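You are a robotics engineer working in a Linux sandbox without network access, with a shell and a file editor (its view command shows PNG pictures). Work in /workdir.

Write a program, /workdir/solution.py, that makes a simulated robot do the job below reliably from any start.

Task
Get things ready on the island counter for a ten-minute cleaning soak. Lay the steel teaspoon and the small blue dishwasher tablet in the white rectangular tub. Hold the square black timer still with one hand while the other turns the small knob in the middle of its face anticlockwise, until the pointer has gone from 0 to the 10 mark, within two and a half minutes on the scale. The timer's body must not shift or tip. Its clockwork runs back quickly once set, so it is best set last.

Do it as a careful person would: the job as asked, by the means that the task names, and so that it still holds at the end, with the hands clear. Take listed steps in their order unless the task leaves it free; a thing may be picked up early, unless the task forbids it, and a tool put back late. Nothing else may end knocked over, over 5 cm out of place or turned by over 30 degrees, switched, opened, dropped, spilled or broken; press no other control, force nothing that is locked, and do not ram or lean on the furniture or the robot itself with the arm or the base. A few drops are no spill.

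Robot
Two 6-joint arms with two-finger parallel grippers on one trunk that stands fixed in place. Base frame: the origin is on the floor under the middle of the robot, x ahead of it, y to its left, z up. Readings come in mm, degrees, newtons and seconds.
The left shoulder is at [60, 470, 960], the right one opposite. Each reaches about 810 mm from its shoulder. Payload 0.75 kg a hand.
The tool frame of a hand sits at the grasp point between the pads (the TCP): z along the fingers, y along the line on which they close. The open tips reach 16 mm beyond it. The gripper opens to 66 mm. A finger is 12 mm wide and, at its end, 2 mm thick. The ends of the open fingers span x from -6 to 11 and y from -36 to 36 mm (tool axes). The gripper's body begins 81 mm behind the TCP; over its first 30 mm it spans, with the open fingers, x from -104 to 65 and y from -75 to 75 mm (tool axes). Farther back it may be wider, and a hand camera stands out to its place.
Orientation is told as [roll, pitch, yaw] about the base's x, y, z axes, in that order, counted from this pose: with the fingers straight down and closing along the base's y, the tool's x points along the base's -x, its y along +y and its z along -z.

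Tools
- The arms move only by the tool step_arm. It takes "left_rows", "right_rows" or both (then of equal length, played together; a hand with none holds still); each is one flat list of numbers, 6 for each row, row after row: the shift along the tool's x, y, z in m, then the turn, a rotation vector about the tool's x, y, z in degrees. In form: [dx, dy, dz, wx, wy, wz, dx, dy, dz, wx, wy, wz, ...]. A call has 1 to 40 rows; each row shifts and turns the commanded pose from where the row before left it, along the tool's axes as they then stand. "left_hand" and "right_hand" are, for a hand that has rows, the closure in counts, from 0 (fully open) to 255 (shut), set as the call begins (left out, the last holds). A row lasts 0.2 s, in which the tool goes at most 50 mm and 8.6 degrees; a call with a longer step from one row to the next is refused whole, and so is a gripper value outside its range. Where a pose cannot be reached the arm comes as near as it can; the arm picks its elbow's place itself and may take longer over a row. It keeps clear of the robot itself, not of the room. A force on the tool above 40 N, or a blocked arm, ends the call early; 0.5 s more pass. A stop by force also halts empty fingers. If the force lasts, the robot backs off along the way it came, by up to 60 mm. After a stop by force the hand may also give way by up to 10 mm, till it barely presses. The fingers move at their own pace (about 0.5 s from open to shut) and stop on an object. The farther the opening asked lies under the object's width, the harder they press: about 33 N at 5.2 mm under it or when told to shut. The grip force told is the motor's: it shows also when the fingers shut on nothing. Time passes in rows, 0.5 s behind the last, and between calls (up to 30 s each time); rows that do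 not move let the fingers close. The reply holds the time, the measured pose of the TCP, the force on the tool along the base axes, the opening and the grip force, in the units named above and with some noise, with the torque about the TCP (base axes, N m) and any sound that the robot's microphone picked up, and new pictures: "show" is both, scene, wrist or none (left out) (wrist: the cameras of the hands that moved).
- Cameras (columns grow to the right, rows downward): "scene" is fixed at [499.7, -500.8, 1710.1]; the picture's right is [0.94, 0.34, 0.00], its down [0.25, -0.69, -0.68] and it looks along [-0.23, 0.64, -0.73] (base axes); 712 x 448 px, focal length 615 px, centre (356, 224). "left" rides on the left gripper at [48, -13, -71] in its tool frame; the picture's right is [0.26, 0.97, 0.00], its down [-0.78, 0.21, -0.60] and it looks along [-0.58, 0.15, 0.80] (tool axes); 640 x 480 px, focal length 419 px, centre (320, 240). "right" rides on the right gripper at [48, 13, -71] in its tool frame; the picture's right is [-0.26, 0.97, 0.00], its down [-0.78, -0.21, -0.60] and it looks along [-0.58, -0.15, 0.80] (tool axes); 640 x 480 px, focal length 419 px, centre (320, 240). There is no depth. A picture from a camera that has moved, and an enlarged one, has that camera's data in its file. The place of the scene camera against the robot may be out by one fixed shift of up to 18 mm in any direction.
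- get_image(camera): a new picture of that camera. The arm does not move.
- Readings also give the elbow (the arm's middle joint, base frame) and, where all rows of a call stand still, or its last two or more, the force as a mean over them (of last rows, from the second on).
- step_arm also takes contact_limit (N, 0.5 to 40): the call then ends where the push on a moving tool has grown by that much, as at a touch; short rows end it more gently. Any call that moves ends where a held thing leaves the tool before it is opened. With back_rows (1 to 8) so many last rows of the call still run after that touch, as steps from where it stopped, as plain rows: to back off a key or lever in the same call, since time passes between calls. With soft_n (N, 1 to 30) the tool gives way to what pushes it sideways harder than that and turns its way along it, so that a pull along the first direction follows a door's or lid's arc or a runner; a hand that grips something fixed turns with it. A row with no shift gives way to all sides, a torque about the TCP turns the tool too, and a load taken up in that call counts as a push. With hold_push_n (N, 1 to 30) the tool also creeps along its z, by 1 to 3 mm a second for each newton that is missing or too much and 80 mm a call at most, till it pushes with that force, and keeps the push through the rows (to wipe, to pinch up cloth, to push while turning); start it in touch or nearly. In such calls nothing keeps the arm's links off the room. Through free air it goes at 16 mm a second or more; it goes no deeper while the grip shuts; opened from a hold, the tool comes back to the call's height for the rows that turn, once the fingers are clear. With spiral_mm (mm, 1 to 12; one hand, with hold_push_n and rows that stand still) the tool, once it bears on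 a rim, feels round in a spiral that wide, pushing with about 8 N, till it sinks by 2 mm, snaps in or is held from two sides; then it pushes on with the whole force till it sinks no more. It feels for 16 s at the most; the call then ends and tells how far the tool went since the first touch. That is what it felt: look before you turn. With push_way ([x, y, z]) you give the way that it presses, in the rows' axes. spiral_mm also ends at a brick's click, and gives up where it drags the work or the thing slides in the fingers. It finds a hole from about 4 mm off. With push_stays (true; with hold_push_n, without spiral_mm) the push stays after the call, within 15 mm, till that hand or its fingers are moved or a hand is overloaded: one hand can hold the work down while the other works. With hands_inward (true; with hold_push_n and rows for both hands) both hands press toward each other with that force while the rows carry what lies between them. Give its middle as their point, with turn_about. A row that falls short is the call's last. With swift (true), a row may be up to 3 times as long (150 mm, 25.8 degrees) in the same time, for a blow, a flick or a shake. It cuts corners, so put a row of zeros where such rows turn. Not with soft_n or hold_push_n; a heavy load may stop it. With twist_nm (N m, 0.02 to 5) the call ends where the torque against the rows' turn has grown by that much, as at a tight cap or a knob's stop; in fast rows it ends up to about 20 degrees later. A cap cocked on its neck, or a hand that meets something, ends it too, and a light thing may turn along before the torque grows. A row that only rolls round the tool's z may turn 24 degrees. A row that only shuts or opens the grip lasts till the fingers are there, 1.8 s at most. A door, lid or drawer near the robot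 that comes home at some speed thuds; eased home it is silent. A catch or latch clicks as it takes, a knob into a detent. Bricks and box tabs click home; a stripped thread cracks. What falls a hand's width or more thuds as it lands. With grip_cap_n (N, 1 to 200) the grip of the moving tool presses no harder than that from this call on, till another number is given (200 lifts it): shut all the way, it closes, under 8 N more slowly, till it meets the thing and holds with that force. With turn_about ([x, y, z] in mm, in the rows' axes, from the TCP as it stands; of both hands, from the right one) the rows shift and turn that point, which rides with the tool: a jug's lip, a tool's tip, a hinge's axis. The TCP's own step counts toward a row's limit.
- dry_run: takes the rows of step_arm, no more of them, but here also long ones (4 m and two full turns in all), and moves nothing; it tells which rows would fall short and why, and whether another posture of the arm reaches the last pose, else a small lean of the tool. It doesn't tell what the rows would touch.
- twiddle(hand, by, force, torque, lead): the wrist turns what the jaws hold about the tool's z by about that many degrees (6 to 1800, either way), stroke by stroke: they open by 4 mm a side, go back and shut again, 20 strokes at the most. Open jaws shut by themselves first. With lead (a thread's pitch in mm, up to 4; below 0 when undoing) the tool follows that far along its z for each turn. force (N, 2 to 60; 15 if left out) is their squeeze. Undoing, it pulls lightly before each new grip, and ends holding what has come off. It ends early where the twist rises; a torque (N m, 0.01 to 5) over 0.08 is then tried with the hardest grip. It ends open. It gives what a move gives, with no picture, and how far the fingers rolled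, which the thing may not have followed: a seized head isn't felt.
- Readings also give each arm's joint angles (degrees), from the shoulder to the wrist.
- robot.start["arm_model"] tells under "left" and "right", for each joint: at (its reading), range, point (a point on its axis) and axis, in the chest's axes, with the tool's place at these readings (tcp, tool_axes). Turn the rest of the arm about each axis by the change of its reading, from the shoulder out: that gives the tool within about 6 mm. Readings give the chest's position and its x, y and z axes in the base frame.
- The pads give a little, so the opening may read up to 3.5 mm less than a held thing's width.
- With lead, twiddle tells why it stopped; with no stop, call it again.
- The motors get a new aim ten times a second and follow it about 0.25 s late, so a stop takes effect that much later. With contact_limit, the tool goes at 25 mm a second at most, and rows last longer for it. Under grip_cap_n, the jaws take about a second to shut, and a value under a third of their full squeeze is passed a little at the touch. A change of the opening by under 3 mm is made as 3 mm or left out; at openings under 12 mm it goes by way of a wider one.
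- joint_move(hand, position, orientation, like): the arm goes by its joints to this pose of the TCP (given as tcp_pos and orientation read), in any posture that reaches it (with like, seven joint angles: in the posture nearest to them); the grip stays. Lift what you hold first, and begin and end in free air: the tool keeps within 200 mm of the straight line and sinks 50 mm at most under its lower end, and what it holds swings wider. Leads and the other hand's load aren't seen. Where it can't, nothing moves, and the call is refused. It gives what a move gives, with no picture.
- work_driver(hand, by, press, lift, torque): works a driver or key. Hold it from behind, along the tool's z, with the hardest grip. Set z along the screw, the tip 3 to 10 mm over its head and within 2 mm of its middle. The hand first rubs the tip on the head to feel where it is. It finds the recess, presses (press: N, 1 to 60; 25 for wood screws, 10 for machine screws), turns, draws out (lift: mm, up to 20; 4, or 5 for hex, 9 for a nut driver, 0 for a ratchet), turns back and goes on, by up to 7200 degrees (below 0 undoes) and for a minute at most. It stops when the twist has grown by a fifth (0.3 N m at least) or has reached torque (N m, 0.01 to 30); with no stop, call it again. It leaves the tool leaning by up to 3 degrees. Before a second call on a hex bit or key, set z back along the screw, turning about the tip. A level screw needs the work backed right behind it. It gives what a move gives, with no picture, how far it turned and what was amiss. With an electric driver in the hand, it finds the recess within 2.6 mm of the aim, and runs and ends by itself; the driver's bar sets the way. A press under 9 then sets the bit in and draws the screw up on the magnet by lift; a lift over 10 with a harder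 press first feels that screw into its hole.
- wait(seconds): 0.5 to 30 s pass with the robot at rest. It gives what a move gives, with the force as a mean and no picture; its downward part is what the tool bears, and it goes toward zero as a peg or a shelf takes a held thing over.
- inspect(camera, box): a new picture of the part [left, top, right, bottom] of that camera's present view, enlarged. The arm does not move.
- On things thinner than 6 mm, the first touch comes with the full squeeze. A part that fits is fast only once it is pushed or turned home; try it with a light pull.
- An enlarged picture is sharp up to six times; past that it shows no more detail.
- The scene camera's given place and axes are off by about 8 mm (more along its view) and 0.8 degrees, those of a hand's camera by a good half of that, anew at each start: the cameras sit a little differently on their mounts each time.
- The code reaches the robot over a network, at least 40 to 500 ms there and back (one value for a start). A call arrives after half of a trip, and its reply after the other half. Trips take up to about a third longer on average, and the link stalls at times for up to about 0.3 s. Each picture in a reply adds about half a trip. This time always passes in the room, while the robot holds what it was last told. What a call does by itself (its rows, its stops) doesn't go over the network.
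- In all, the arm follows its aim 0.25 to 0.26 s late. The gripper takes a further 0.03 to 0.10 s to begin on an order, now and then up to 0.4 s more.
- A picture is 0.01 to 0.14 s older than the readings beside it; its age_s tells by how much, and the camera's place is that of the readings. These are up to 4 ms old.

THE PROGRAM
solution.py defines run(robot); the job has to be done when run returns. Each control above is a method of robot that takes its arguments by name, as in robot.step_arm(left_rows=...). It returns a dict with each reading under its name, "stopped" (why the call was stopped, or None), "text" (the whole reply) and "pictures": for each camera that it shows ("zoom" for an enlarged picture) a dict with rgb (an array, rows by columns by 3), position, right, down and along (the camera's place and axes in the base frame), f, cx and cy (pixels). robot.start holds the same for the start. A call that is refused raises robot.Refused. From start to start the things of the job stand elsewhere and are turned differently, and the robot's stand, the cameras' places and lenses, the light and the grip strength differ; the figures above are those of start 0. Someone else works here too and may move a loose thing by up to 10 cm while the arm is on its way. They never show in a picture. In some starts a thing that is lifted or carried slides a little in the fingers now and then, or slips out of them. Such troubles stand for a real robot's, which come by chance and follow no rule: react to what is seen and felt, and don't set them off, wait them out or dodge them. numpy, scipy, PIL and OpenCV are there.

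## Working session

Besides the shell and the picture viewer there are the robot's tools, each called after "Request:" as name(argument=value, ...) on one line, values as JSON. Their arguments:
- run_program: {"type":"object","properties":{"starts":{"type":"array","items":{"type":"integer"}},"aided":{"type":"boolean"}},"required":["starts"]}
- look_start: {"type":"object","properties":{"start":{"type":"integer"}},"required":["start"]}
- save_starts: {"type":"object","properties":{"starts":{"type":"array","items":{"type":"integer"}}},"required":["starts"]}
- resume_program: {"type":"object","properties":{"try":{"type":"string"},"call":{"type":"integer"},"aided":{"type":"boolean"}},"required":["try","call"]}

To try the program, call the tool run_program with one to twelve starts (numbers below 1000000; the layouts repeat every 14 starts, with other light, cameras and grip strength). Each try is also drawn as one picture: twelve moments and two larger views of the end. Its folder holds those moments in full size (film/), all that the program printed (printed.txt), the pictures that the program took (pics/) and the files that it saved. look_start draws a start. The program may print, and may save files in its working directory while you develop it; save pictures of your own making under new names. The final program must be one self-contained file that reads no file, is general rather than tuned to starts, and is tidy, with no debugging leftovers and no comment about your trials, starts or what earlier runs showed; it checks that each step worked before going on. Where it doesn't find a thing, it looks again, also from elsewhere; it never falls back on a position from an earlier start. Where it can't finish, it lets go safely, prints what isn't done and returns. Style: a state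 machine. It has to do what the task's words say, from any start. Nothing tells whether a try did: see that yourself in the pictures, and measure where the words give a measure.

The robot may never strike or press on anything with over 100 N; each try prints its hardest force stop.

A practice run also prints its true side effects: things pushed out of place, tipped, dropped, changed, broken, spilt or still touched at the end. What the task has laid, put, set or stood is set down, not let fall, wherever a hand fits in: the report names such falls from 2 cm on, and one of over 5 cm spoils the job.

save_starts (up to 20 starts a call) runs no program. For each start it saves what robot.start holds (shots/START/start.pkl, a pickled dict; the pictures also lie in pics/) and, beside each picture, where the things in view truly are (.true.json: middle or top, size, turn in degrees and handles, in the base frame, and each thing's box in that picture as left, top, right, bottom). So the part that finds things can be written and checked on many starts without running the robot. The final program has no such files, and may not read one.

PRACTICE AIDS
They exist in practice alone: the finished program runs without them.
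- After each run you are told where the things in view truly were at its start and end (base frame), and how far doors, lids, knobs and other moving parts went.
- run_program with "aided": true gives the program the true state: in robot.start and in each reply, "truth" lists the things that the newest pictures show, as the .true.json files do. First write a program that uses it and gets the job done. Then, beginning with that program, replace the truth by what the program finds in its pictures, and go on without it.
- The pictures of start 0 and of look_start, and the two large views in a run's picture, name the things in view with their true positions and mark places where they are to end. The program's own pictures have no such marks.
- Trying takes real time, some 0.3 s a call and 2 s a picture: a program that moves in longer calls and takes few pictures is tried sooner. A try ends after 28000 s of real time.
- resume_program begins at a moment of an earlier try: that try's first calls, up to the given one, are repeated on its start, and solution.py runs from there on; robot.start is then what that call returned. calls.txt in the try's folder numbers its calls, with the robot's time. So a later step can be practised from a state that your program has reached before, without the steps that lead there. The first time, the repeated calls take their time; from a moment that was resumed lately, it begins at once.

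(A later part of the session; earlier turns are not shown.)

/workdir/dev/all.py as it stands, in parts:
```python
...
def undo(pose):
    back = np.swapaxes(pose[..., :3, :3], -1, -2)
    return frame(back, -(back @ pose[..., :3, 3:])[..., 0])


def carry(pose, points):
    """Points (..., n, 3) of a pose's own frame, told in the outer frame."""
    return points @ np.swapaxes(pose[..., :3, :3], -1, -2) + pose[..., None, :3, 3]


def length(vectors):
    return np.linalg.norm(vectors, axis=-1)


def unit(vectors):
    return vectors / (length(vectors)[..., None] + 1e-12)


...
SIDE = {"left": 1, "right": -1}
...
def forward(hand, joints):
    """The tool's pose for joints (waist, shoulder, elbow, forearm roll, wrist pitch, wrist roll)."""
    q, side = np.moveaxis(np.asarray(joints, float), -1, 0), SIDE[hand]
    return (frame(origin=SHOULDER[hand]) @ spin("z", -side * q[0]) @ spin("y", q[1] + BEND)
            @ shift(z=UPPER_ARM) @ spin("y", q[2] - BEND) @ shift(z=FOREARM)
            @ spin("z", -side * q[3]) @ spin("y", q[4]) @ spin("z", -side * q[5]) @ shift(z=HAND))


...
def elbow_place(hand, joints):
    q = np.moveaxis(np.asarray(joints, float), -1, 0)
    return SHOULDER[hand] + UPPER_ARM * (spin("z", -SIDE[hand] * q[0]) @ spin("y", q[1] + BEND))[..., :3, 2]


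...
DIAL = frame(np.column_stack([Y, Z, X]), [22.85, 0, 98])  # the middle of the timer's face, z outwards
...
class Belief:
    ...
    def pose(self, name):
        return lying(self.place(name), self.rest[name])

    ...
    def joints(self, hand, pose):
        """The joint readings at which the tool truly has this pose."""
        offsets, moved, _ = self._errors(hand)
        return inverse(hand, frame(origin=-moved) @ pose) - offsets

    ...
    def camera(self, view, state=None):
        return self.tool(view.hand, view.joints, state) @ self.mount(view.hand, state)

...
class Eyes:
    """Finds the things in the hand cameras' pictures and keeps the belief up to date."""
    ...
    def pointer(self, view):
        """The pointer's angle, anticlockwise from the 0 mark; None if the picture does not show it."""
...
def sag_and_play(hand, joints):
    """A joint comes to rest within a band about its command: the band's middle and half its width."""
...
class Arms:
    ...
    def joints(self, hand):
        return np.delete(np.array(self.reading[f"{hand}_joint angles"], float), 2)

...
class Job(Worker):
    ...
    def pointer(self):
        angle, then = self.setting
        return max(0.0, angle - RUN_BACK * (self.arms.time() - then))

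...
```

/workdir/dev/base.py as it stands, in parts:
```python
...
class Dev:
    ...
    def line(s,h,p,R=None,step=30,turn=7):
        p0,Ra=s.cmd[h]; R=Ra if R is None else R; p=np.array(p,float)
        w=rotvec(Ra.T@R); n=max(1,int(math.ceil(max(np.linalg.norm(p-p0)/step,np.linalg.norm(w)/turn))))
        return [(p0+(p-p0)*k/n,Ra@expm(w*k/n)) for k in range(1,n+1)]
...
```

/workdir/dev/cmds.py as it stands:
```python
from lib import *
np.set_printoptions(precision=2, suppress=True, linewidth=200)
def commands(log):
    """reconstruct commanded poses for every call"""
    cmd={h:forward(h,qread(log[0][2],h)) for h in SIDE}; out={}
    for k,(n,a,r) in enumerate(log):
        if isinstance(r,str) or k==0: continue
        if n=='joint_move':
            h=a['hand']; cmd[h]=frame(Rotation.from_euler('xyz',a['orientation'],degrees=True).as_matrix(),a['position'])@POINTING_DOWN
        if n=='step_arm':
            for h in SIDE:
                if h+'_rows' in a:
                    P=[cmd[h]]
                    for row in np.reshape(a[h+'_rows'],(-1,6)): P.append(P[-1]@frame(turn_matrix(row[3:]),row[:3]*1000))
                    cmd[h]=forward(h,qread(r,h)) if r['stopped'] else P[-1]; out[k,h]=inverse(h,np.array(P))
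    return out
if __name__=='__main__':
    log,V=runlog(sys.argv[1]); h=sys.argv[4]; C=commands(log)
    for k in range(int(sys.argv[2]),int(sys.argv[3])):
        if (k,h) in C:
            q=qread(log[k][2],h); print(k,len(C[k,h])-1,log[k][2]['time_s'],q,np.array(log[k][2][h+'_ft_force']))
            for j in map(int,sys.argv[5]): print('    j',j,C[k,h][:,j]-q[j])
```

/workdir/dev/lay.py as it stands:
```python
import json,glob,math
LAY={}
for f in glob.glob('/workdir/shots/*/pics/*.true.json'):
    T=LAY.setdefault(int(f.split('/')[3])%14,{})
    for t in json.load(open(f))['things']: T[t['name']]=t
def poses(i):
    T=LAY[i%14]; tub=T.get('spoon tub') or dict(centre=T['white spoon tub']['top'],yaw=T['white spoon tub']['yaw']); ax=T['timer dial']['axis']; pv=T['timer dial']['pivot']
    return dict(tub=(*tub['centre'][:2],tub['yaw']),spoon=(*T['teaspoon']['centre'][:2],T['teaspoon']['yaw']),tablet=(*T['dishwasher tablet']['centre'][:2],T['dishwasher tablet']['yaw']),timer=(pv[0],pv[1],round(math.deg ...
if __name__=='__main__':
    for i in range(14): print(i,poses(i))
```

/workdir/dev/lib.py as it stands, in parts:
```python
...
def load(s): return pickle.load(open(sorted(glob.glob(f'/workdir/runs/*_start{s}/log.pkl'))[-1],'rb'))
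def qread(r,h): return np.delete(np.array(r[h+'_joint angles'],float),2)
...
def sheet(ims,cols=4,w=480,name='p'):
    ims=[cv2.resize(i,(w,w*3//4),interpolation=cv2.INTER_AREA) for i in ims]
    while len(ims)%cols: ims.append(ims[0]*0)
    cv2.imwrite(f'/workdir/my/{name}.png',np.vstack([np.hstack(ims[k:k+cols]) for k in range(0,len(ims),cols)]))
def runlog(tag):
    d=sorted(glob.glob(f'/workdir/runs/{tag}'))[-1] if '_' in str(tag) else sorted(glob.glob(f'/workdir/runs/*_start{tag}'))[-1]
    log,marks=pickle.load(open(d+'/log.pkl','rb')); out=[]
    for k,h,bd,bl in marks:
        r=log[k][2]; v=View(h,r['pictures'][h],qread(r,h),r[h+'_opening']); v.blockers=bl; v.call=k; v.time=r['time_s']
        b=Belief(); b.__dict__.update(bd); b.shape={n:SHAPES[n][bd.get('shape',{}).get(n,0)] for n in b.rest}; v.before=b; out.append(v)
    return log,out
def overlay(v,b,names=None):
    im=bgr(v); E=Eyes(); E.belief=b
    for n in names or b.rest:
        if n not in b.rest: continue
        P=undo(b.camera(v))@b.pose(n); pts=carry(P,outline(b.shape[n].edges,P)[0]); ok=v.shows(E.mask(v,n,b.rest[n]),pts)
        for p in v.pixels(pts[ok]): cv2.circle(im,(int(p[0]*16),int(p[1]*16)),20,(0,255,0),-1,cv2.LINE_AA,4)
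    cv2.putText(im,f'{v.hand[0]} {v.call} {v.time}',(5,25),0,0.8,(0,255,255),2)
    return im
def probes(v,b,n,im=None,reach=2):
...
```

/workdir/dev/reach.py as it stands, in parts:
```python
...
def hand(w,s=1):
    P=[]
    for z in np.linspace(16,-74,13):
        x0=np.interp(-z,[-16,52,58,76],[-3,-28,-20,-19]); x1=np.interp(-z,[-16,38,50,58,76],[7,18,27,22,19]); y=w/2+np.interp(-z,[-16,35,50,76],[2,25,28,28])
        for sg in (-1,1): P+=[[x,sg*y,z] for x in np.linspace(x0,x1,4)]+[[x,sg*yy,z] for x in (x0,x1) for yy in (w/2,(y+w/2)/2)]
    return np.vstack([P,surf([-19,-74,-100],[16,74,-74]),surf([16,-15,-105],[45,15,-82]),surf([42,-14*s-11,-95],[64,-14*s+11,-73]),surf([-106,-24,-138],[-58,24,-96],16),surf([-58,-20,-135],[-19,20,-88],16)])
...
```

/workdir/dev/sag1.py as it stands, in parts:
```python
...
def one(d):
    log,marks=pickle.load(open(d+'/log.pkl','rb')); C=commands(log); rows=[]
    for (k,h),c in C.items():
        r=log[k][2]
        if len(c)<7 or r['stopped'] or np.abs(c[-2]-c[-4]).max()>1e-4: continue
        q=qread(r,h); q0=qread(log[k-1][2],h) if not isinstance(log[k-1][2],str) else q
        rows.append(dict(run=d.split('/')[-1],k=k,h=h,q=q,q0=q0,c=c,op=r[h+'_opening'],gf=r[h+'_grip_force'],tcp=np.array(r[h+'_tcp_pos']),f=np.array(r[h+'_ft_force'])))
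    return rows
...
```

View /workdir/my/p.png

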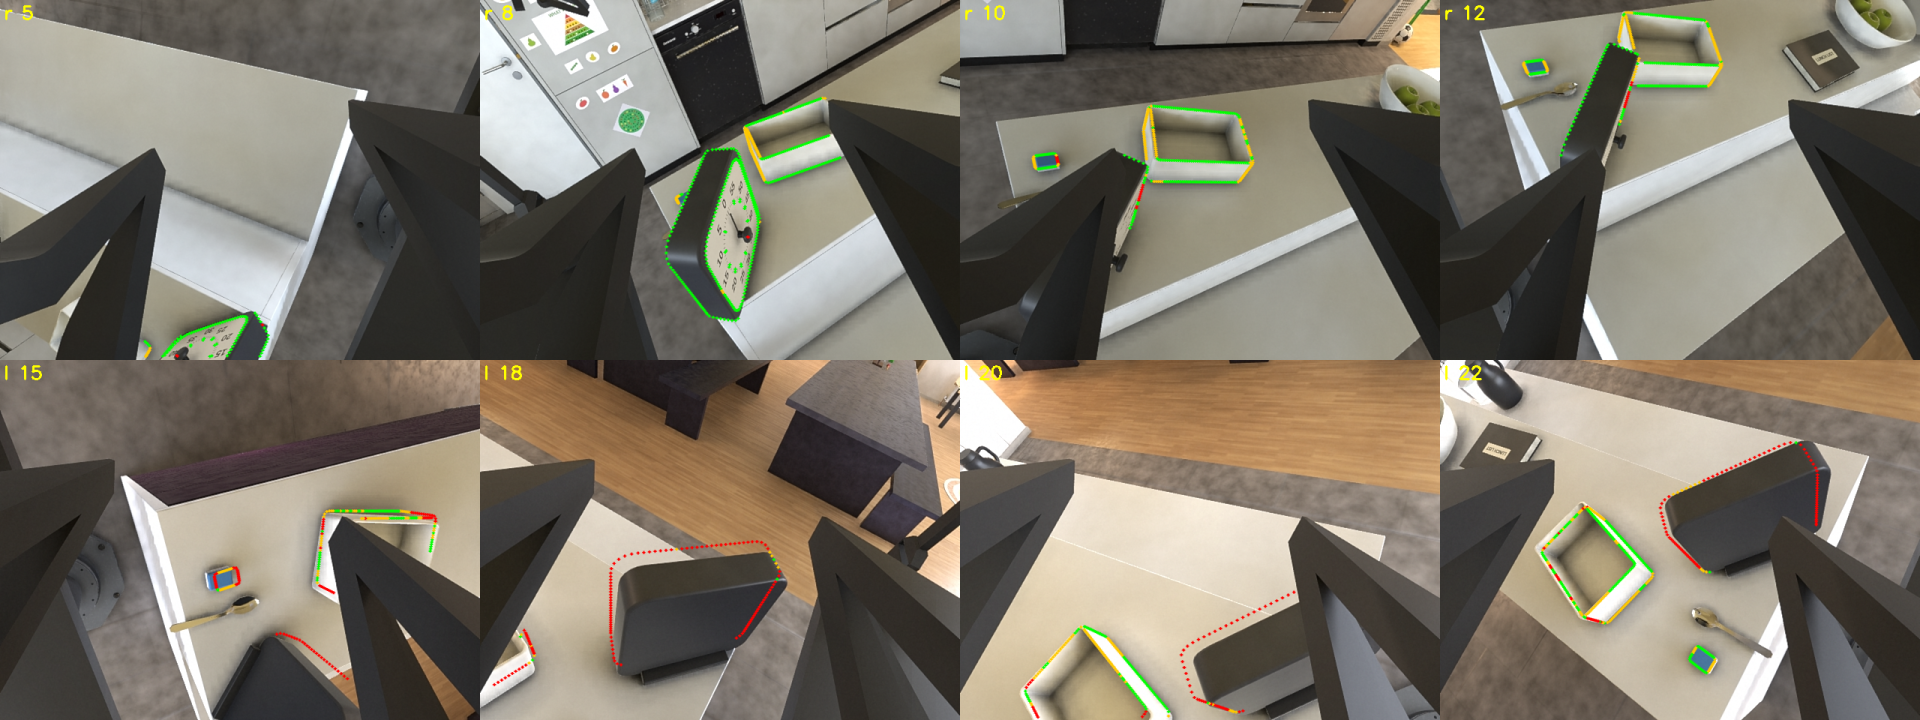

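```bash
cd /workdir/dev && export OMP_NUM_THREADS=1 OPENBLAS_NUM_THREADS=1 && cat > plot.py <<'E'
import numpy as np,cv2
def scatter(x,y,c,title,W=600,H=450):
    im=np.full((H,W,3),255,np.uint8); lo=np.array([x.min(),np.percentile(y,0.3)])-.05; hi=np.array([x.max(),np.percentile(y,99.7)])+.05
    f=lambda a,b:(int(45+(a-lo[0])/(hi[0]-lo[0])*(W-55)),int(H-25-(b-lo[1])/(hi[1]-lo[1])*(H-50)))
    for k in (0,1):
        st=10**np.floor(np.log10((hi[k]-lo[k])/4)); st*=[m for m in (1,2,5,10) if (hi[k]-lo[k])/(st*m)<10][0]
        for v in np.arange(np.ceil(lo[k]/st)*st,hi[k],st):
            a,b=(f(v,lo[1]),f(v,hi[1])) if k==0 else (f(lo[0],v),f(hi[0],v)); cv2.line(im,a,b,(220,220,220)); cv2.putText(im,f'{round(v,2):g}',(a[0]-10,a[1]+15) if k==0 else (2,a[1]+4),0,.4,(0,0,0))
    for a,b,cc in zip(x,y,c): cv2.circle(im,f(a,b),2,(0,0,220) if cc>0 else (220,0,0),-1)
    cv2.putText(im,title,(50,18),0,.6,(0,0,0)); return im
def save(ims,cols=3):
    while len(ims)%cols: ims.append(ims[0]*0)
    cv2.imwrite('/workdir/my/p.png',np.vstack([np.hstack(ims[k:k+cols]) for k in range(0,len(ims),cols)]))
E
cat > sag2.py <<'E'
from lib import *
from plot import *
R=[r for r in pickle.load(open('/tmp/sag.pkl','rb')) if r['gf']<3]
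def torque(hand,joints):
    nudged = joints[..., None, :] + np.vstack([np.zeros(6), np.eye(6)])
    hand_middle = carry(forward(hand, nudged), np.array([[-8, 0, -135]]))[..., 0, 2]
    energy = 9.81e-3 * (0.83 * elbow_place(hand, nudged)[..., 2] + 1.28 * hand_middle)
    return (energy[..., :1] - energy[..., 1:]) / np.radians(1)
def data(j):
    D=[]
    for r in R:
        c=r['c'][:,j]; d=np.diff(c[-8:-3]) if len(c)>8 else np.diff(c[:-3])
        if not ((d>0.02).all() or (d<-0.02).all()) or abs(d.sum())<1.5: continue
        D.append((r,torque(r['h'],r['q'])[j],r['q'][j]-c[-2],np.sign(d.sum())))
    return D
if __name__=='__main__':
  ims=[]
  for j in range(6):
    D=data(j); A=np.array([d[1:] for d in D]); x=A[:,0] if j else np.array([d[0]['q'][2] for d in D])
    ims.append(scatter(x,A[:,1],A[:,2],f'j{j} {len(D)}'))
  save(ims)
E
python sag2.py
```

```text
(no output)
```

View /workdir/my/p.png

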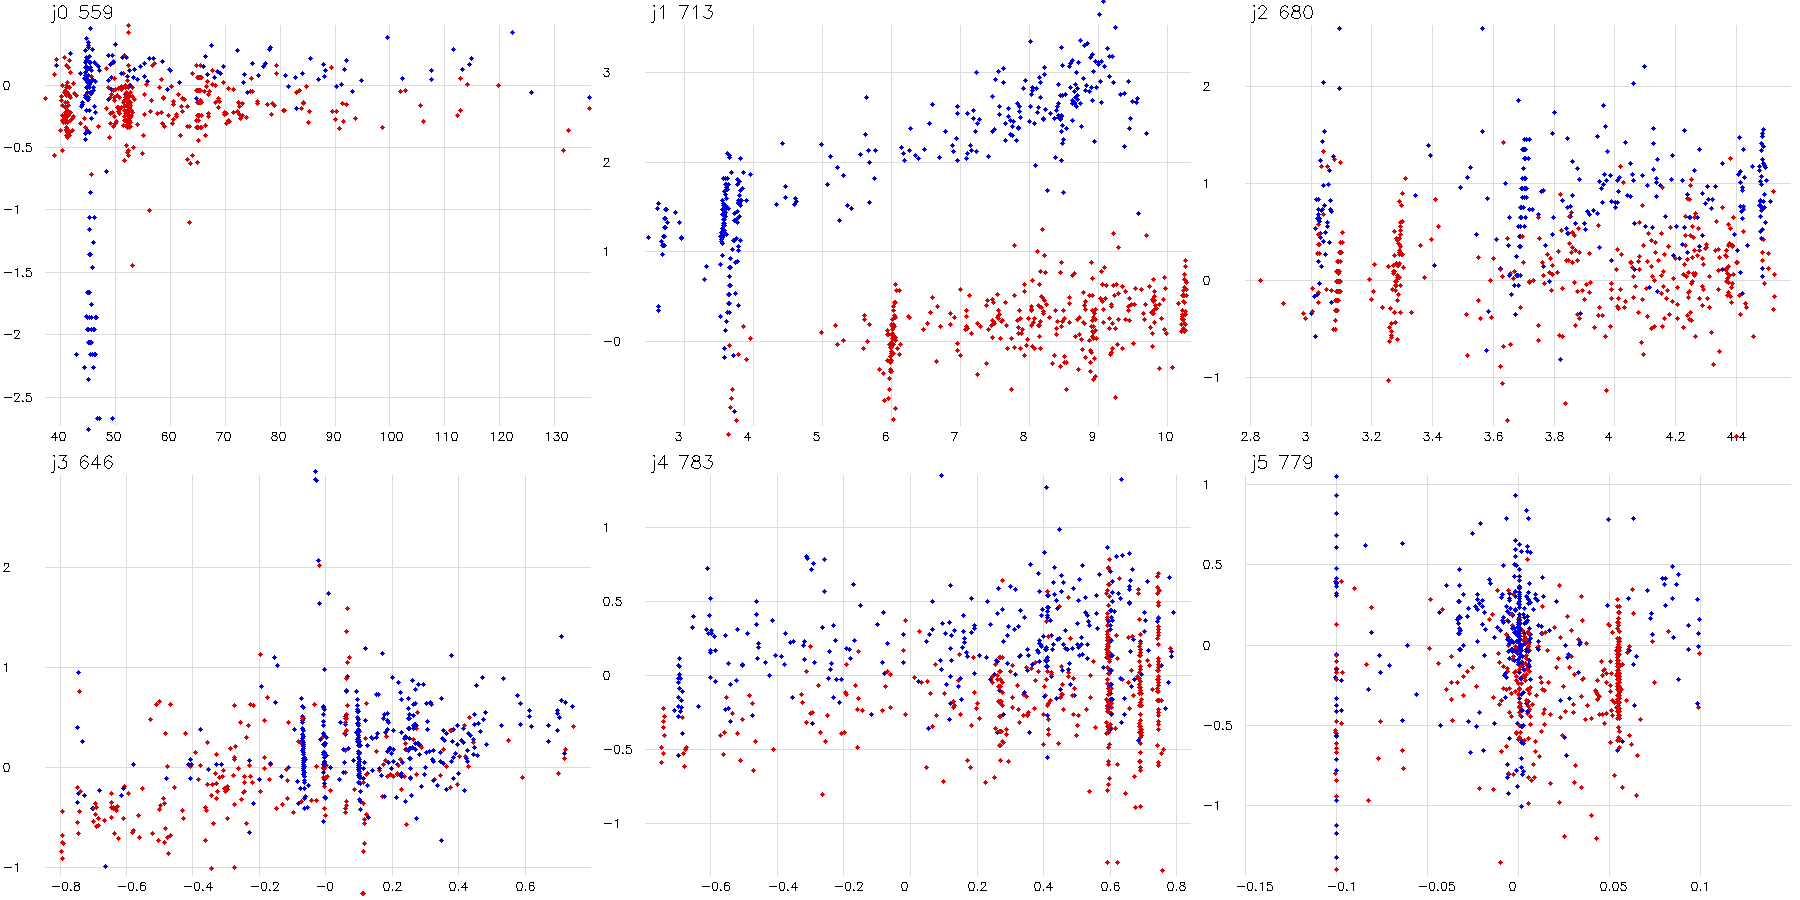

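```bash
cd /workdir/dev && export OMP_NUM_THREADS=1 OPENBLAS_NUM_THREADS=1 && cat > sag3.py <<'E'
from sag2 import *
import sag2
np.set_printoptions(precision=2, suppress=True, linewidth=200)
bad={}
for r in R: pass
stopped={'015_start47':None,'017_start61':'right','018_start61':'right'}
sag2.R=[r for r in R if r['k']>3 and not (r['run'] in stopped and stopped[r['run']] in (None,r['h']))]
ims=[]
for j in range(6):
    D=data(j); keys=sorted({(d[0]['run'],d[0]['h']) for d in D})
    T,y,w=np.array([d[1:] for d in D]).T; q=np.array([d[0]['q'] for d in D]); g=np.array([keys.index((d[0]['run'],d[0]['h'])) for d in D])
    G=np.eye(len(keys))[g]
    def fit(F,name):
        A=np.hstack([F,G,G*w[:,None]]); reg=np.r_[np.zeros(F.shape[1]),np.full(2*len(keys),0.5)]; wt=np.ones(len(y))
        for _ in range(5):
            c=np.linalg.solve(A.T@(A*wt[:,None])+np.diag(reg+1e-6),A.T@(y*wt)); res=y-A@c; wt=1/(1+(res/0.4)**2)
        n=F.shape[1]; print(j,name,'res',round(res.std(),3),round(1.48*np.median(abs(res)),3),c[:n],'sd mid',c[n:n+len(keys)].std().round(2),'sd half',c[n+len(keys):].std().round(2)); return res
    one=np.ones(len(y)); F=np.column_stack([one,T,w,w*abs(T)])
    res=fit(F,'base')
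    fit(np.column_stack([F,(q-q.mean(0))/100]),'lin q')
    ims.append(scatter(q[:,j],res,w,f'j{j}'))
save(ims)
E
python sag3.py
```

```text
0 base res 0.122 0.109 [-0.04  0.   -0.12  0.  ] sd mid 0.07 sd half 0.07
0 lin q res 0.12 0.108 [-0.03  0.   -0.13  0.    0.11  0.02 -0.01 -0.02 -0.03 -0.01] sd mid 0.07 sd half 0.07
1 base res 0.22 0.176 [ 0.07  0.17 -0.44 -0.09] sd mid 0.12 sd half 0.09
1 lin q res 0.215 0.174 [ 0.11  0.16 -0.46 -0.09 -0.07  0.02  0.16 -0.03 -0.1  -0.02] sd mid 0.12 sd half 0.09
2 base res 0.339 0.266 [-0.18  0.16 -0.28 -0.02] sd mid 0.17 sd half 0.13
2 lin q res 0.334 0.257 [-0.3   0.19 -0.3  -0.01  0.14  0.11 -0.31 -0.    0.1   0.  ] sd mid 0.17 sd half 0.14
3 base res 0.284 0.214 [ 0.01  0.5  -0.09 -0.06] sd mid 0.1 sd half 0.11
3 lin q res 0.277 0.206 [ 0.02  0.39 -0.06 -0.13 -0.17 -0.06 -0.04 -0.13  0.08  0.06] sd mid 0.1 sd half 0.1
4 base res 0.233 0.184 [ 0.01  0.22 -0.18 -0.  ] sd mid 0.07 sd half 0.1
4 lin q res 0.228 0.184 [ 0.    0.23 -0.2   0.04 -0.23  0.16  0.   -0.    0.08 -0.01] sd mid 0.08 sd half 0.1
5 base res 0.275 0.196 [-0.04  0.99 -0.17 -0.31] sd mid 0.07 sd half 0.1
5 lin q res 0.268 0.187 [-0.05  1.92 -0.14 -0.52  0.02 -0.18 -0.04 -0.08 -0.1  -0.07] sd mid 0.07 sd half 0.1
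```

View /workdir/my/p.png

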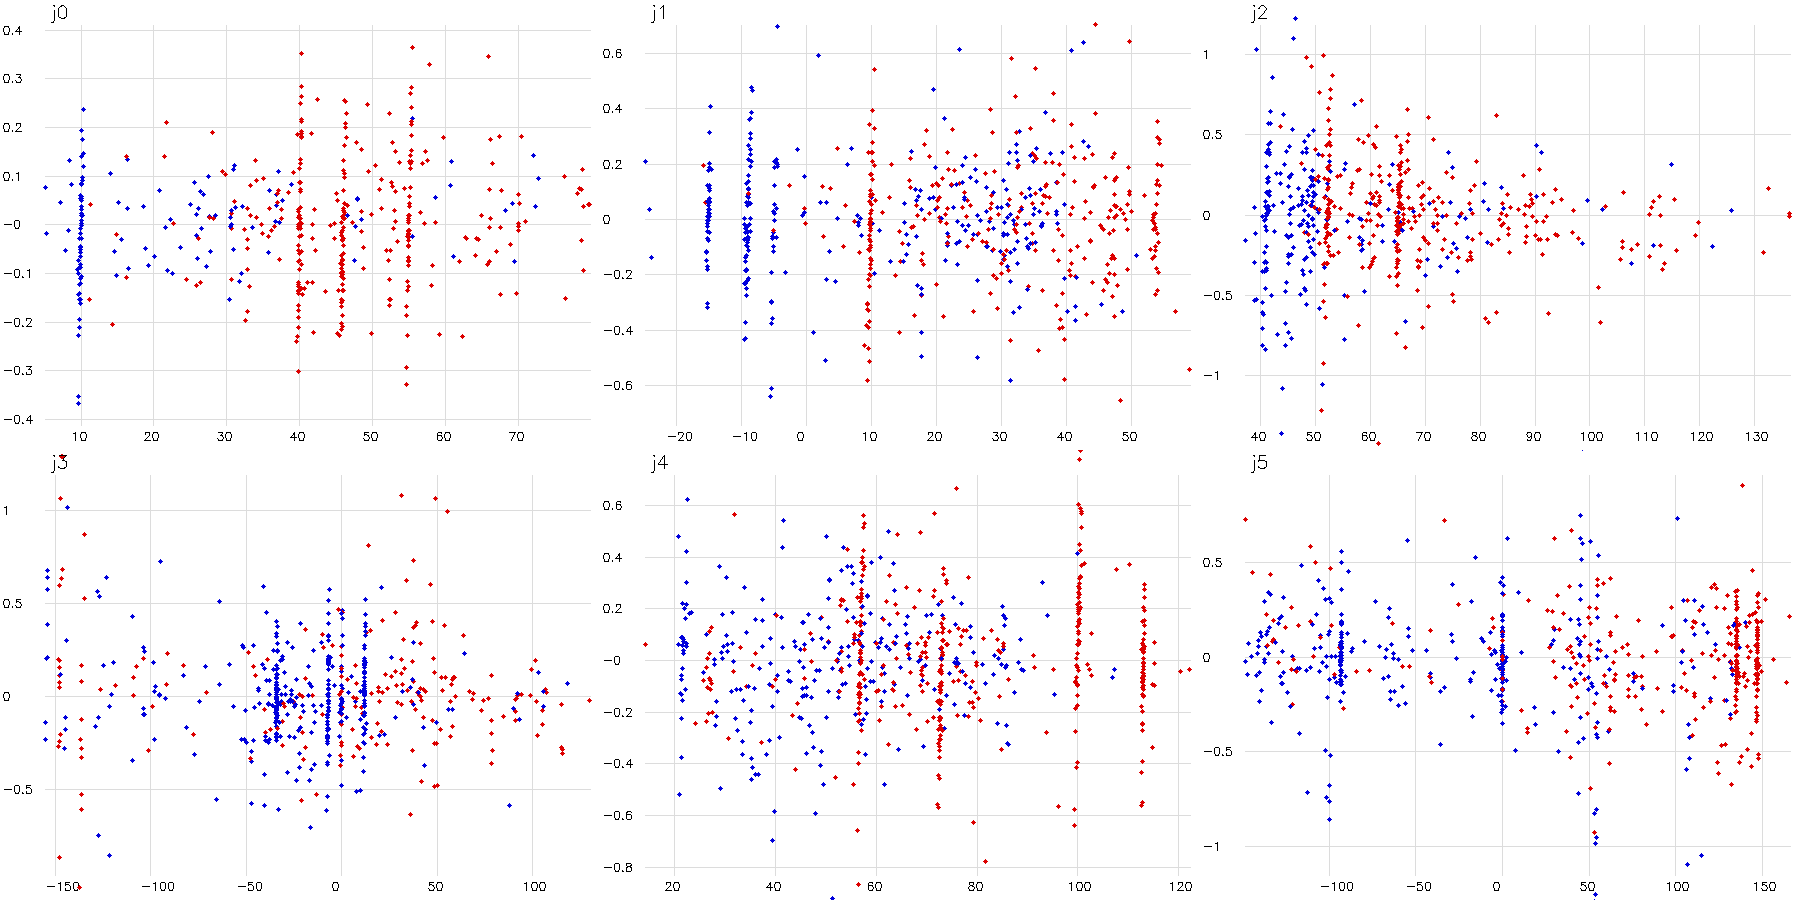

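```bash
cd /workdir/dev && export OMP_NUM_THREADS=1 OPENBLAS_NUM_THREADS=1 && awk '/plan_timer/{f=1} f' ../runs/018_start60/trace.txt | cut -c1-170 && cat > t9.py <<'E'
from lib import *
log,V=runlog('018_start60')
b=V[-1].before
ims=[probes(v,V[min(k+1,len(V)-1)].before,'timer') for k,v in enumerate(V) if v.call>50]
for im,v in zip(ims,[v for v in V if v.call>50]): cv2.putText(im,f'{v.hand[0]} {v.call}',(5,25),0,0.8,(0,255,255),2)
sheet(ims,3,640)
# forward vs reading
E=[]
for n,a,r in log:
    if isinstance(r,dict):
        for h in SIDE: E.append(forward(h,qread(r,h))[:3,3]-r[h+'_tcp_pos'])
print(np.std(E,0).round(2).tolist(),np.mean(E,0).round(2).tolist())
E
python t9.py
```

```text
 164.5 #51 plan_timer timer 
 164.5 #51 seek timer ['timer']
     look l 65.5 timer:97/100*[ 0.  -0.1 -0.1] tub:37/37*[ 0.1 -0.2  0.1]
     found timer [400.7  31.6 317.6] 0.0 0 moved [ 0.  -0.1 -0.1]
 169.5 #53 plan_timer timer 
 169.5 #53 hold_timer timer  plan r 6.0 [-64.1 -54.9  19.8] hold 5.3 [-88.7  15.4  -9.8   0.2  10. ] 72
     look r 46.1 timer:78/84*[-0.5  0.5 -0.3] tub:0/10
     look l 65.5 timer:40/68
       glided l 3 [1.7 1.3 0.1] [  0  46 -63 -13   7  24] 190.6
       glided l 2 [-1.  -0.2 -1.2] [-10  -4 -13   7  17  14] 192.6
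     entered [-1.  -0.2 -1.2] dz 1.3
     grip 47.5
 194.9 #60 turn_knob timer 
     look r 46.1 timer:64/71*[ 0.3  0.2 -0.6]
     pointer 0.4
       glided r 2 [-1.9 -1.   1.5] [ -6  22   2  -4   7 -16] 199.3
       glided r 2 [-0.  -1.2  2.6] [ 14   2  42   6 -23   4] 201.3
       glided r 2 [ 0.2  1.1 -1.3] [ -6  -8  -8   6 -13  -6] 203.4
       glided r 2 [-1.1 -2.9  1.7] [  4 -38 112 -14 -33   4] 205.4
     entered [-1.1 -2.9  1.7] dz -3.0
     grip 22.3
 217.3 #69 check_pointer timer 
     look r 46.5 timer:46/48*[ 0.9 -0.5  0.4] tub:113/147*[-0.5  0.4 -0.1]
     pointer None
     look r 65.5 timer:83/88*[-1.  -0.6  0.2]
     pointer 48.0
 235.8 #74 turn_knob timer 
     look r 46.5 timer:57/64*[ 0.2 -0.1  0.2]
     pointer 38.4
       glided r 2 [ 2.2  2.  -2. ] [   6   30 -118   -3   63   14] 240.2
       glided r 2 [-1.2  0.5  1.5] [ -4  40 -38  17   3 -26] 242.2
     entered [-1.2  0.5  1.5] dz -1.4
     grip 23.0
 252.4 #81 check_pointer timer 
     look r 46.1 timer:54/56*[ 0.2 -0.4  0.7] tub:194/199*[0.5 0.2 0.1]
     pointer 64.8
 253.3 #82 let_go timer 
     look r 46.1 timer:67/69*[ 0.5 -0.4 -0.1] tub:247/256*[ 0.7 -0.5  0.1]
     pointer 60.6
 257.6 #85 finish timer 
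[0.23, 0.22, 0.33] [0.04, 0.05, -0.08]
```

View /workdir/my/p.png

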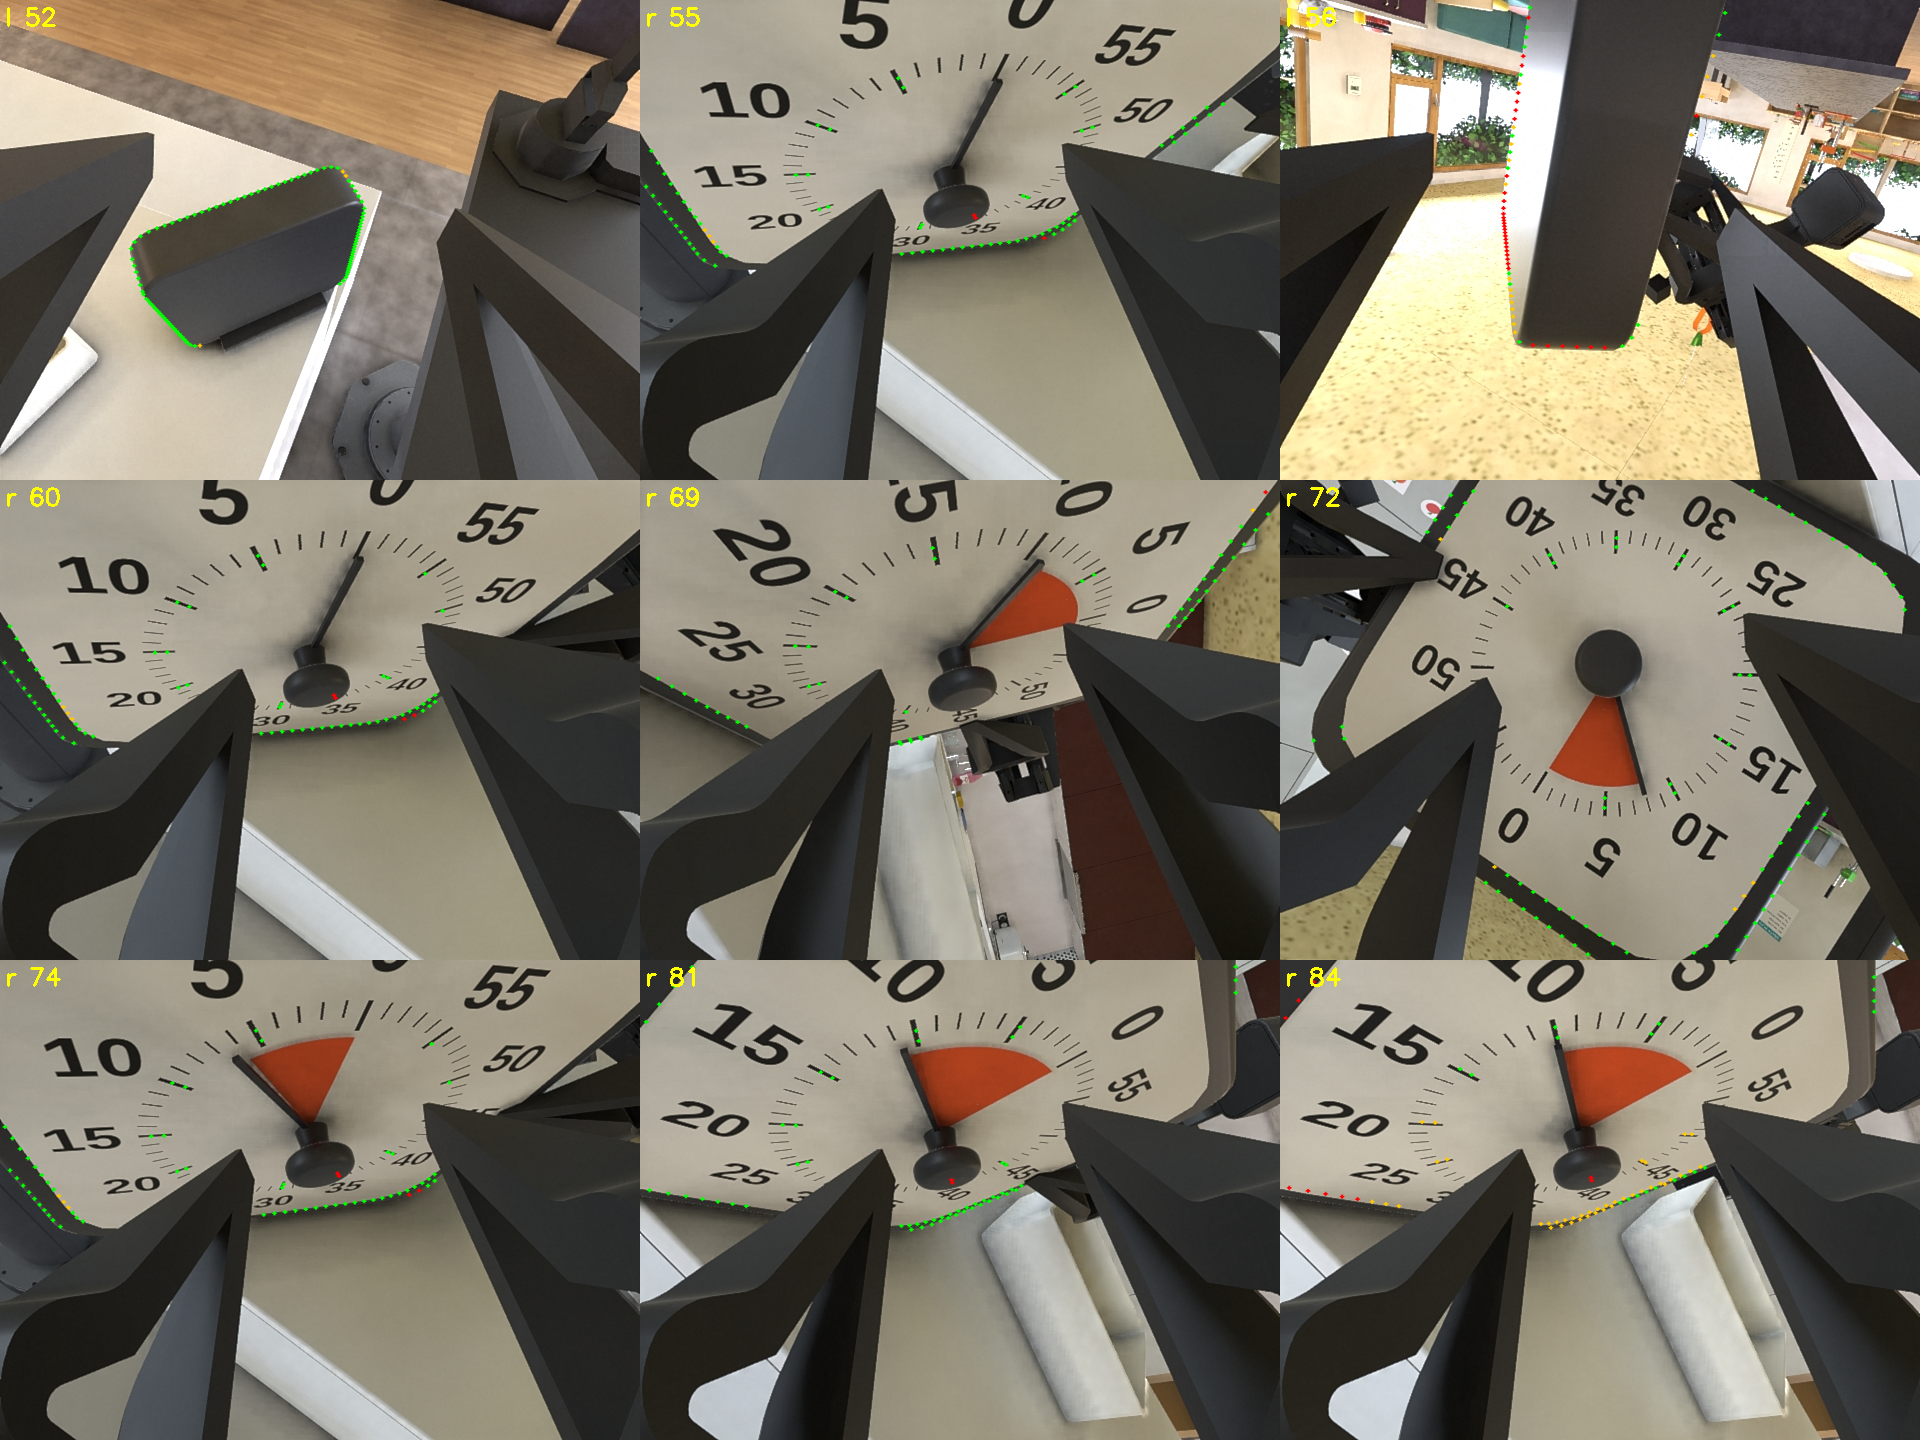

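```bash
cd /workdir/dev && export OMP_NUM_THREADS=1 OPENBLAS_NUM_THREADS=1 && cat > t9.py <<'E'
import glob,re,numpy as np
np.set_printoptions(precision=2,suppress=True)
for pat in ('01[567]','018'):
    S={}
    for f in glob.glob(f'/workdir/runs/{pat}_*/trace.txt'):
        st=None; rows=[]
        for l in open(f):
            m=re.match(r'\s*([\d.]+) #(\d+) (\w+)',l)
            if m: st=m[3]
            m=re.match(r'\s*entered \[(.*)\]',l)
            if m: S.setdefault(st,[]).append([float(x) for x in m[1].split()])
    for k,v in S.items(): v=np.array(v); print(pat,k,len(v),'rms',np.sqrt((v**2).mean(0)),'max',abs(v).max(0))
E
python t9.py; cat > t10.py <<'E'
from lib import *
import re
src=open('/workdir/dev/all.py').read()
for d in sorted(glob.glob('/workdir/runs/01[3-9]_*')):
    tag=d.split('/')[-1]
    try: log,V=runlog(tag)
    except Exception: continue
    out=[]
    for k,v in enumerate(V[8:],8):
        b=V[min(k+1,len(V)-1)].before
        if 'timer' not in b.shape: continue
        P=undo(b.pose('timer')@DIAL)@b.camera(v); e=unit(P[:3,3])[2]
        if length(P[:3,3])<200 and 0.1<e<0.47:
            E=Eyes(); E.belief=b
            import builtins
            _u=unit
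            globals()['unit']=lambda x:(np.array([0,0,1.]) if np.shape(x)==(3,) else _u(x))
            a=E.pointer(v); globals()['unit']=_u
            out.append(f'{v.call}{v.hand[0]}:{e:.2f}:{a and round(a)}')
    if out: print(tag,*out)
E
python t10.py
```

```text
01[567] pick 53 rms [1.26 1.07 1.54] max [2.9 2.5 4.6]
01[567] lay 53 rms [1.46 0.93 1.78] max [5.8 2.6 5.5]
01[567] hold_timer 24 rms [1.36 0.45 0.85] max [3.  0.9 2. ]
01[567] turn_knob 30 rms [0.63 0.87 0.48] max [1.3 2.3 1.2]
01[567] slide_tub 16 rms [1.38 0.89 1.33] max [2.8 2.  2.9]
018 pick 10 rms [1.62 1.05 1.35] max [2.9 2.  2.9]
018 lay 10 rms [1.67 0.83 1.89] max [3.4 2.1 3.5]
018 slide_tub 6 rms [0.9  0.75 0.81] max [1.6 1.2 1.2]
018 hold_timer 4 rms [1.17 0.72 0.76] max [2.1 1.2 1.2]
018 turn_knob 13 rms [0.97 1.24 0.82] max [2.  2.9 1.7]
013_start0 40l:0.41:None
014_start14 38l:0.19:None
014_start15 94l:0.42:None 123l:0.37:None
014_start17 49r:0.41:None
015_start29 108l:0.37:None
017_start56 38l:0.29:None
017_start57 92l:0.42:None
017_start59 56r:0.39:None
017_start60 145r:0.47:1
017_start61 52l:0.41:None 66r:0.38:None
```

```bash
cd /workdir/dev && export OMP_NUM_THREADS=1 OPENBLAS_NUM_THREADS=1 && grep -c "pointer None" ../runs/01[4-9]_*/trace.txt | grep -v ":0" ; cat > t10.py <<'E'
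from lib import *
for d in sorted(glob.glob('/workdir/runs/01[4-9]_*')):
    tag=d.split('/')[-1]
    log,V=runlog(tag)
    out=[]
    for k,v in enumerate(V[8:],8):
        b=V[min(k+1,len(V)-1)].before
        if 'timer' not in b.shape: continue
        P=undo(b.pose('timer')@DIAL)@b.camera(v); e=unit(P[:3,3])[2]
        if length(P[:3,3])<220 and 0.3<e:
            E=Eyes(); E.belief=b; a=E.pointer(v); v.blockers=[]; a2=E.pointer(v)
            if a is None or a2 is None or abs(a-a2)>0.5: out.append(f'{v.call}{v.hand[0]}:{e:.2f}:{a and round(a)}:{a2 and round(a2)}')
    if out: print(tag,*out)
E
python t10.py
```

```text
../runs/014_start15/trace.txt:8
../runs/015_start29/trace.txt:1
../runs/017_start57/trace.txt:1
../runs/017_start60/trace.txt:1
../runs/018_start60/trace.txt:1
014_start15 50l:0.59:None:None 83l:0.54:None:None 88l:0.54:None:None 94l:0.42:None:34 100l:0.51:None:None 105l:0.52:None:47 112l:0.50:None:68 117l:0.50:None:42 123l:0.37:None:None 129l:0.48:None:None
014_start17 49r:0.41:None:None 54r:0.37:None:None
015_start20 45l:0.89:None:None
015_start23 37l:0.55:None:None
015_start24 29l:0.77:None:None
015_start29 93l:0.51:-2:-3 108l:0.37:None:None 116l:0.50:62:63
015_start47 36r:0.97:None:None 42r:0.89:None:None 48r:0.76:None:None 67r:0.48:None:None 72r:0.60:None:None 104l:0.59:None:None
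016_start27 25l:0.57:None:None 47l:0.89:None:None
016_start49 25l:0.91:None:None
017_start57 50l:0.54:None:None 85l:0.54:-1:-2 92l:0.42:None:33 100l:0.53:60:61
017_start59 51r:0.48:None:None 56r:0.39:None:None
017_start60 202r:0.48:None:56
017_start61 35r:0.97:None:None 41r:0.90:None:None 52l:0.41:None:None 66r:0.38:None:None 71r:0.52:None:None 81r:0.65:None:None 84l:0.64:None:None
017_start63 25l:0.91:None:None
017_start65 38l:0.52:None:None
017_start66 29l:0.79:None:None
017_start69 25l:0.56:None:None 45l:0.87:None:None
018_start60 69r:0.47:None:58
018_start61 35r:0.96:None:None 42r:0.86:None:None 49r:0.57:None:None 52l:0.51:None:None 67r:0.92:None:None 74r:0.83:None:None 86l:0.52:None:None
```

```bash
cd /workdir/dev && export OMP_NUM_THREADS=1 OPENBLAS_NUM_THREADS=1 && cat > t10.py <<'E'
from cmds import *
for tag in ('018_start61','017_start61'):
  log,V=runlog(tag); C=commands(log); print(tag,[k for k,(n,a,r) in enumerate(log) if isinstance(r,dict) and r.get('stopped')])
  for (k,h),c in C.items():
    if h=='right' and len(c)>7 and k>3:
        q=qread(log[k][2],h); mid,half=sag_and_play(h,q); res=q-c[-2]-mid+half*np.sign(c[-4]-c[-6])
        P=forward(h,q); d=undo(forward(h,q-res))@P
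        print(k,(100*res).round().astype(int),end=' | ')
  print()
E
python t10.py
```

```text
018_start61 [45, 76, 79]
4 [ 10 -20  50   0 -20  20] | 6 [ -52   11   31  220 -125  415] | 9 [-14  26   0  10 -22   0] | 11 [-36 -61 119  26 -98 -10] | 13 [ -6   8   0  14 -38 -18] | 34 [-17 -17  11  16  26 -22] | 36 [-26  14 -59  19  23 -18] | 37 [-23   6 -39  13  -5 -25] | 38 [-21  16 -75 -20  39   8] | 40 [ 11 -12  40   3 -87  -7] | 41 [  1  60 -99 -20  57  -4] | 43 [-24  -9  25  -7 -26   3] | 45 [  11 1208 -893    7 -354  -20] | 46 [ 31 -83 -43 -13 -64  30] | 47 [  -5 -101   10   58  -78  -13] | 50 [-281 -122  142  279 -129  -81] | 66 [-19 -78 -44  52 -12 -18] | 68 [  0 -56 -71  10  30  27] | 69 [ 14 -48 -88  26  49  32] | 70 [ -7 -92 -59  26  44  15] | 72 [  -7 -100   26   47  -61  -22] | 73 [ -3 -49 -95  75  -6 -63] | 75 [  -6  -61 -130   32   52  -25] | 76 [ -20 -242   60    6   75  -30] | 79 [ -23 1109 -830  -42 -545   40] | 80 [   7  -75  -20    7 -146    0] | 81 [ -15 -104   27   70 -133  -66] | 84 [-281 -239  356  271 -239  -98] | 115 [  8   7 -65 125  94 -97] | 119 [  9 -14  13 129  90 -62] | 120 [  9 -12  13 139 105 -84] | 121 [ 16 -12 -23 139 134 -79] | 122 [ 17  -8 -20 119 125 -51] | 135 [ -20  -26   26  109   58 -107] | 
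017_start61 [44, 45, 77]
4 [ 20 -20  50 -10   0  30] | 6 [ -42    1   11  201 -106  425] | 9 [ -8 -10  30  24 -30 -26] | 11 [-10 -71  95  22 -68 -48] | 13 [-10   4  -2   4   2   8] | 34 [ -8  -9  17  28 -17 -70] | 36 [ -7  11 -55  28  36 -47] | 39 [-22  -5  24  21   0   2] | 40 [  4 -48  87   1 -49   2] | 42 [ -9  37 -57  59   8 -67] | 44 [  -7 1188 -916  -22 -245   -2] | 45 [  -7  960 -746   21 -296    2] | 46 [ 13 -64 -56   4 -36  22] | 47 [ -13 -112   44   68  -79  -79] | 50 [-281 -176  214  272 -163  -69] | 65 [  2 -82  11  10 -50  60] | 67 [  8  -1 -32  -9 -60   9] | 69 [-25 -85   6  39 -55  19] | 70 [  -3    8 -200   48   59  -27] | 72 [-15 -45 -46   9 -35 -22] | 76 [  10 -163   92   -9 -132   -6] | 77 [   805   1290  -2330  -4314    420 -20653] | 78 [ -59 -309   -1  138  -29  265] | 79 [  -3  -74 -106    4   20   -7] | 82 [-140  -95   28  147  -62  -33] | 110 [   9  -52 -142   29   86   37] | 114 [  13  -20 -150   21   69   51] | 126 [ -12  -43 -103   53   74  -17] | 
```

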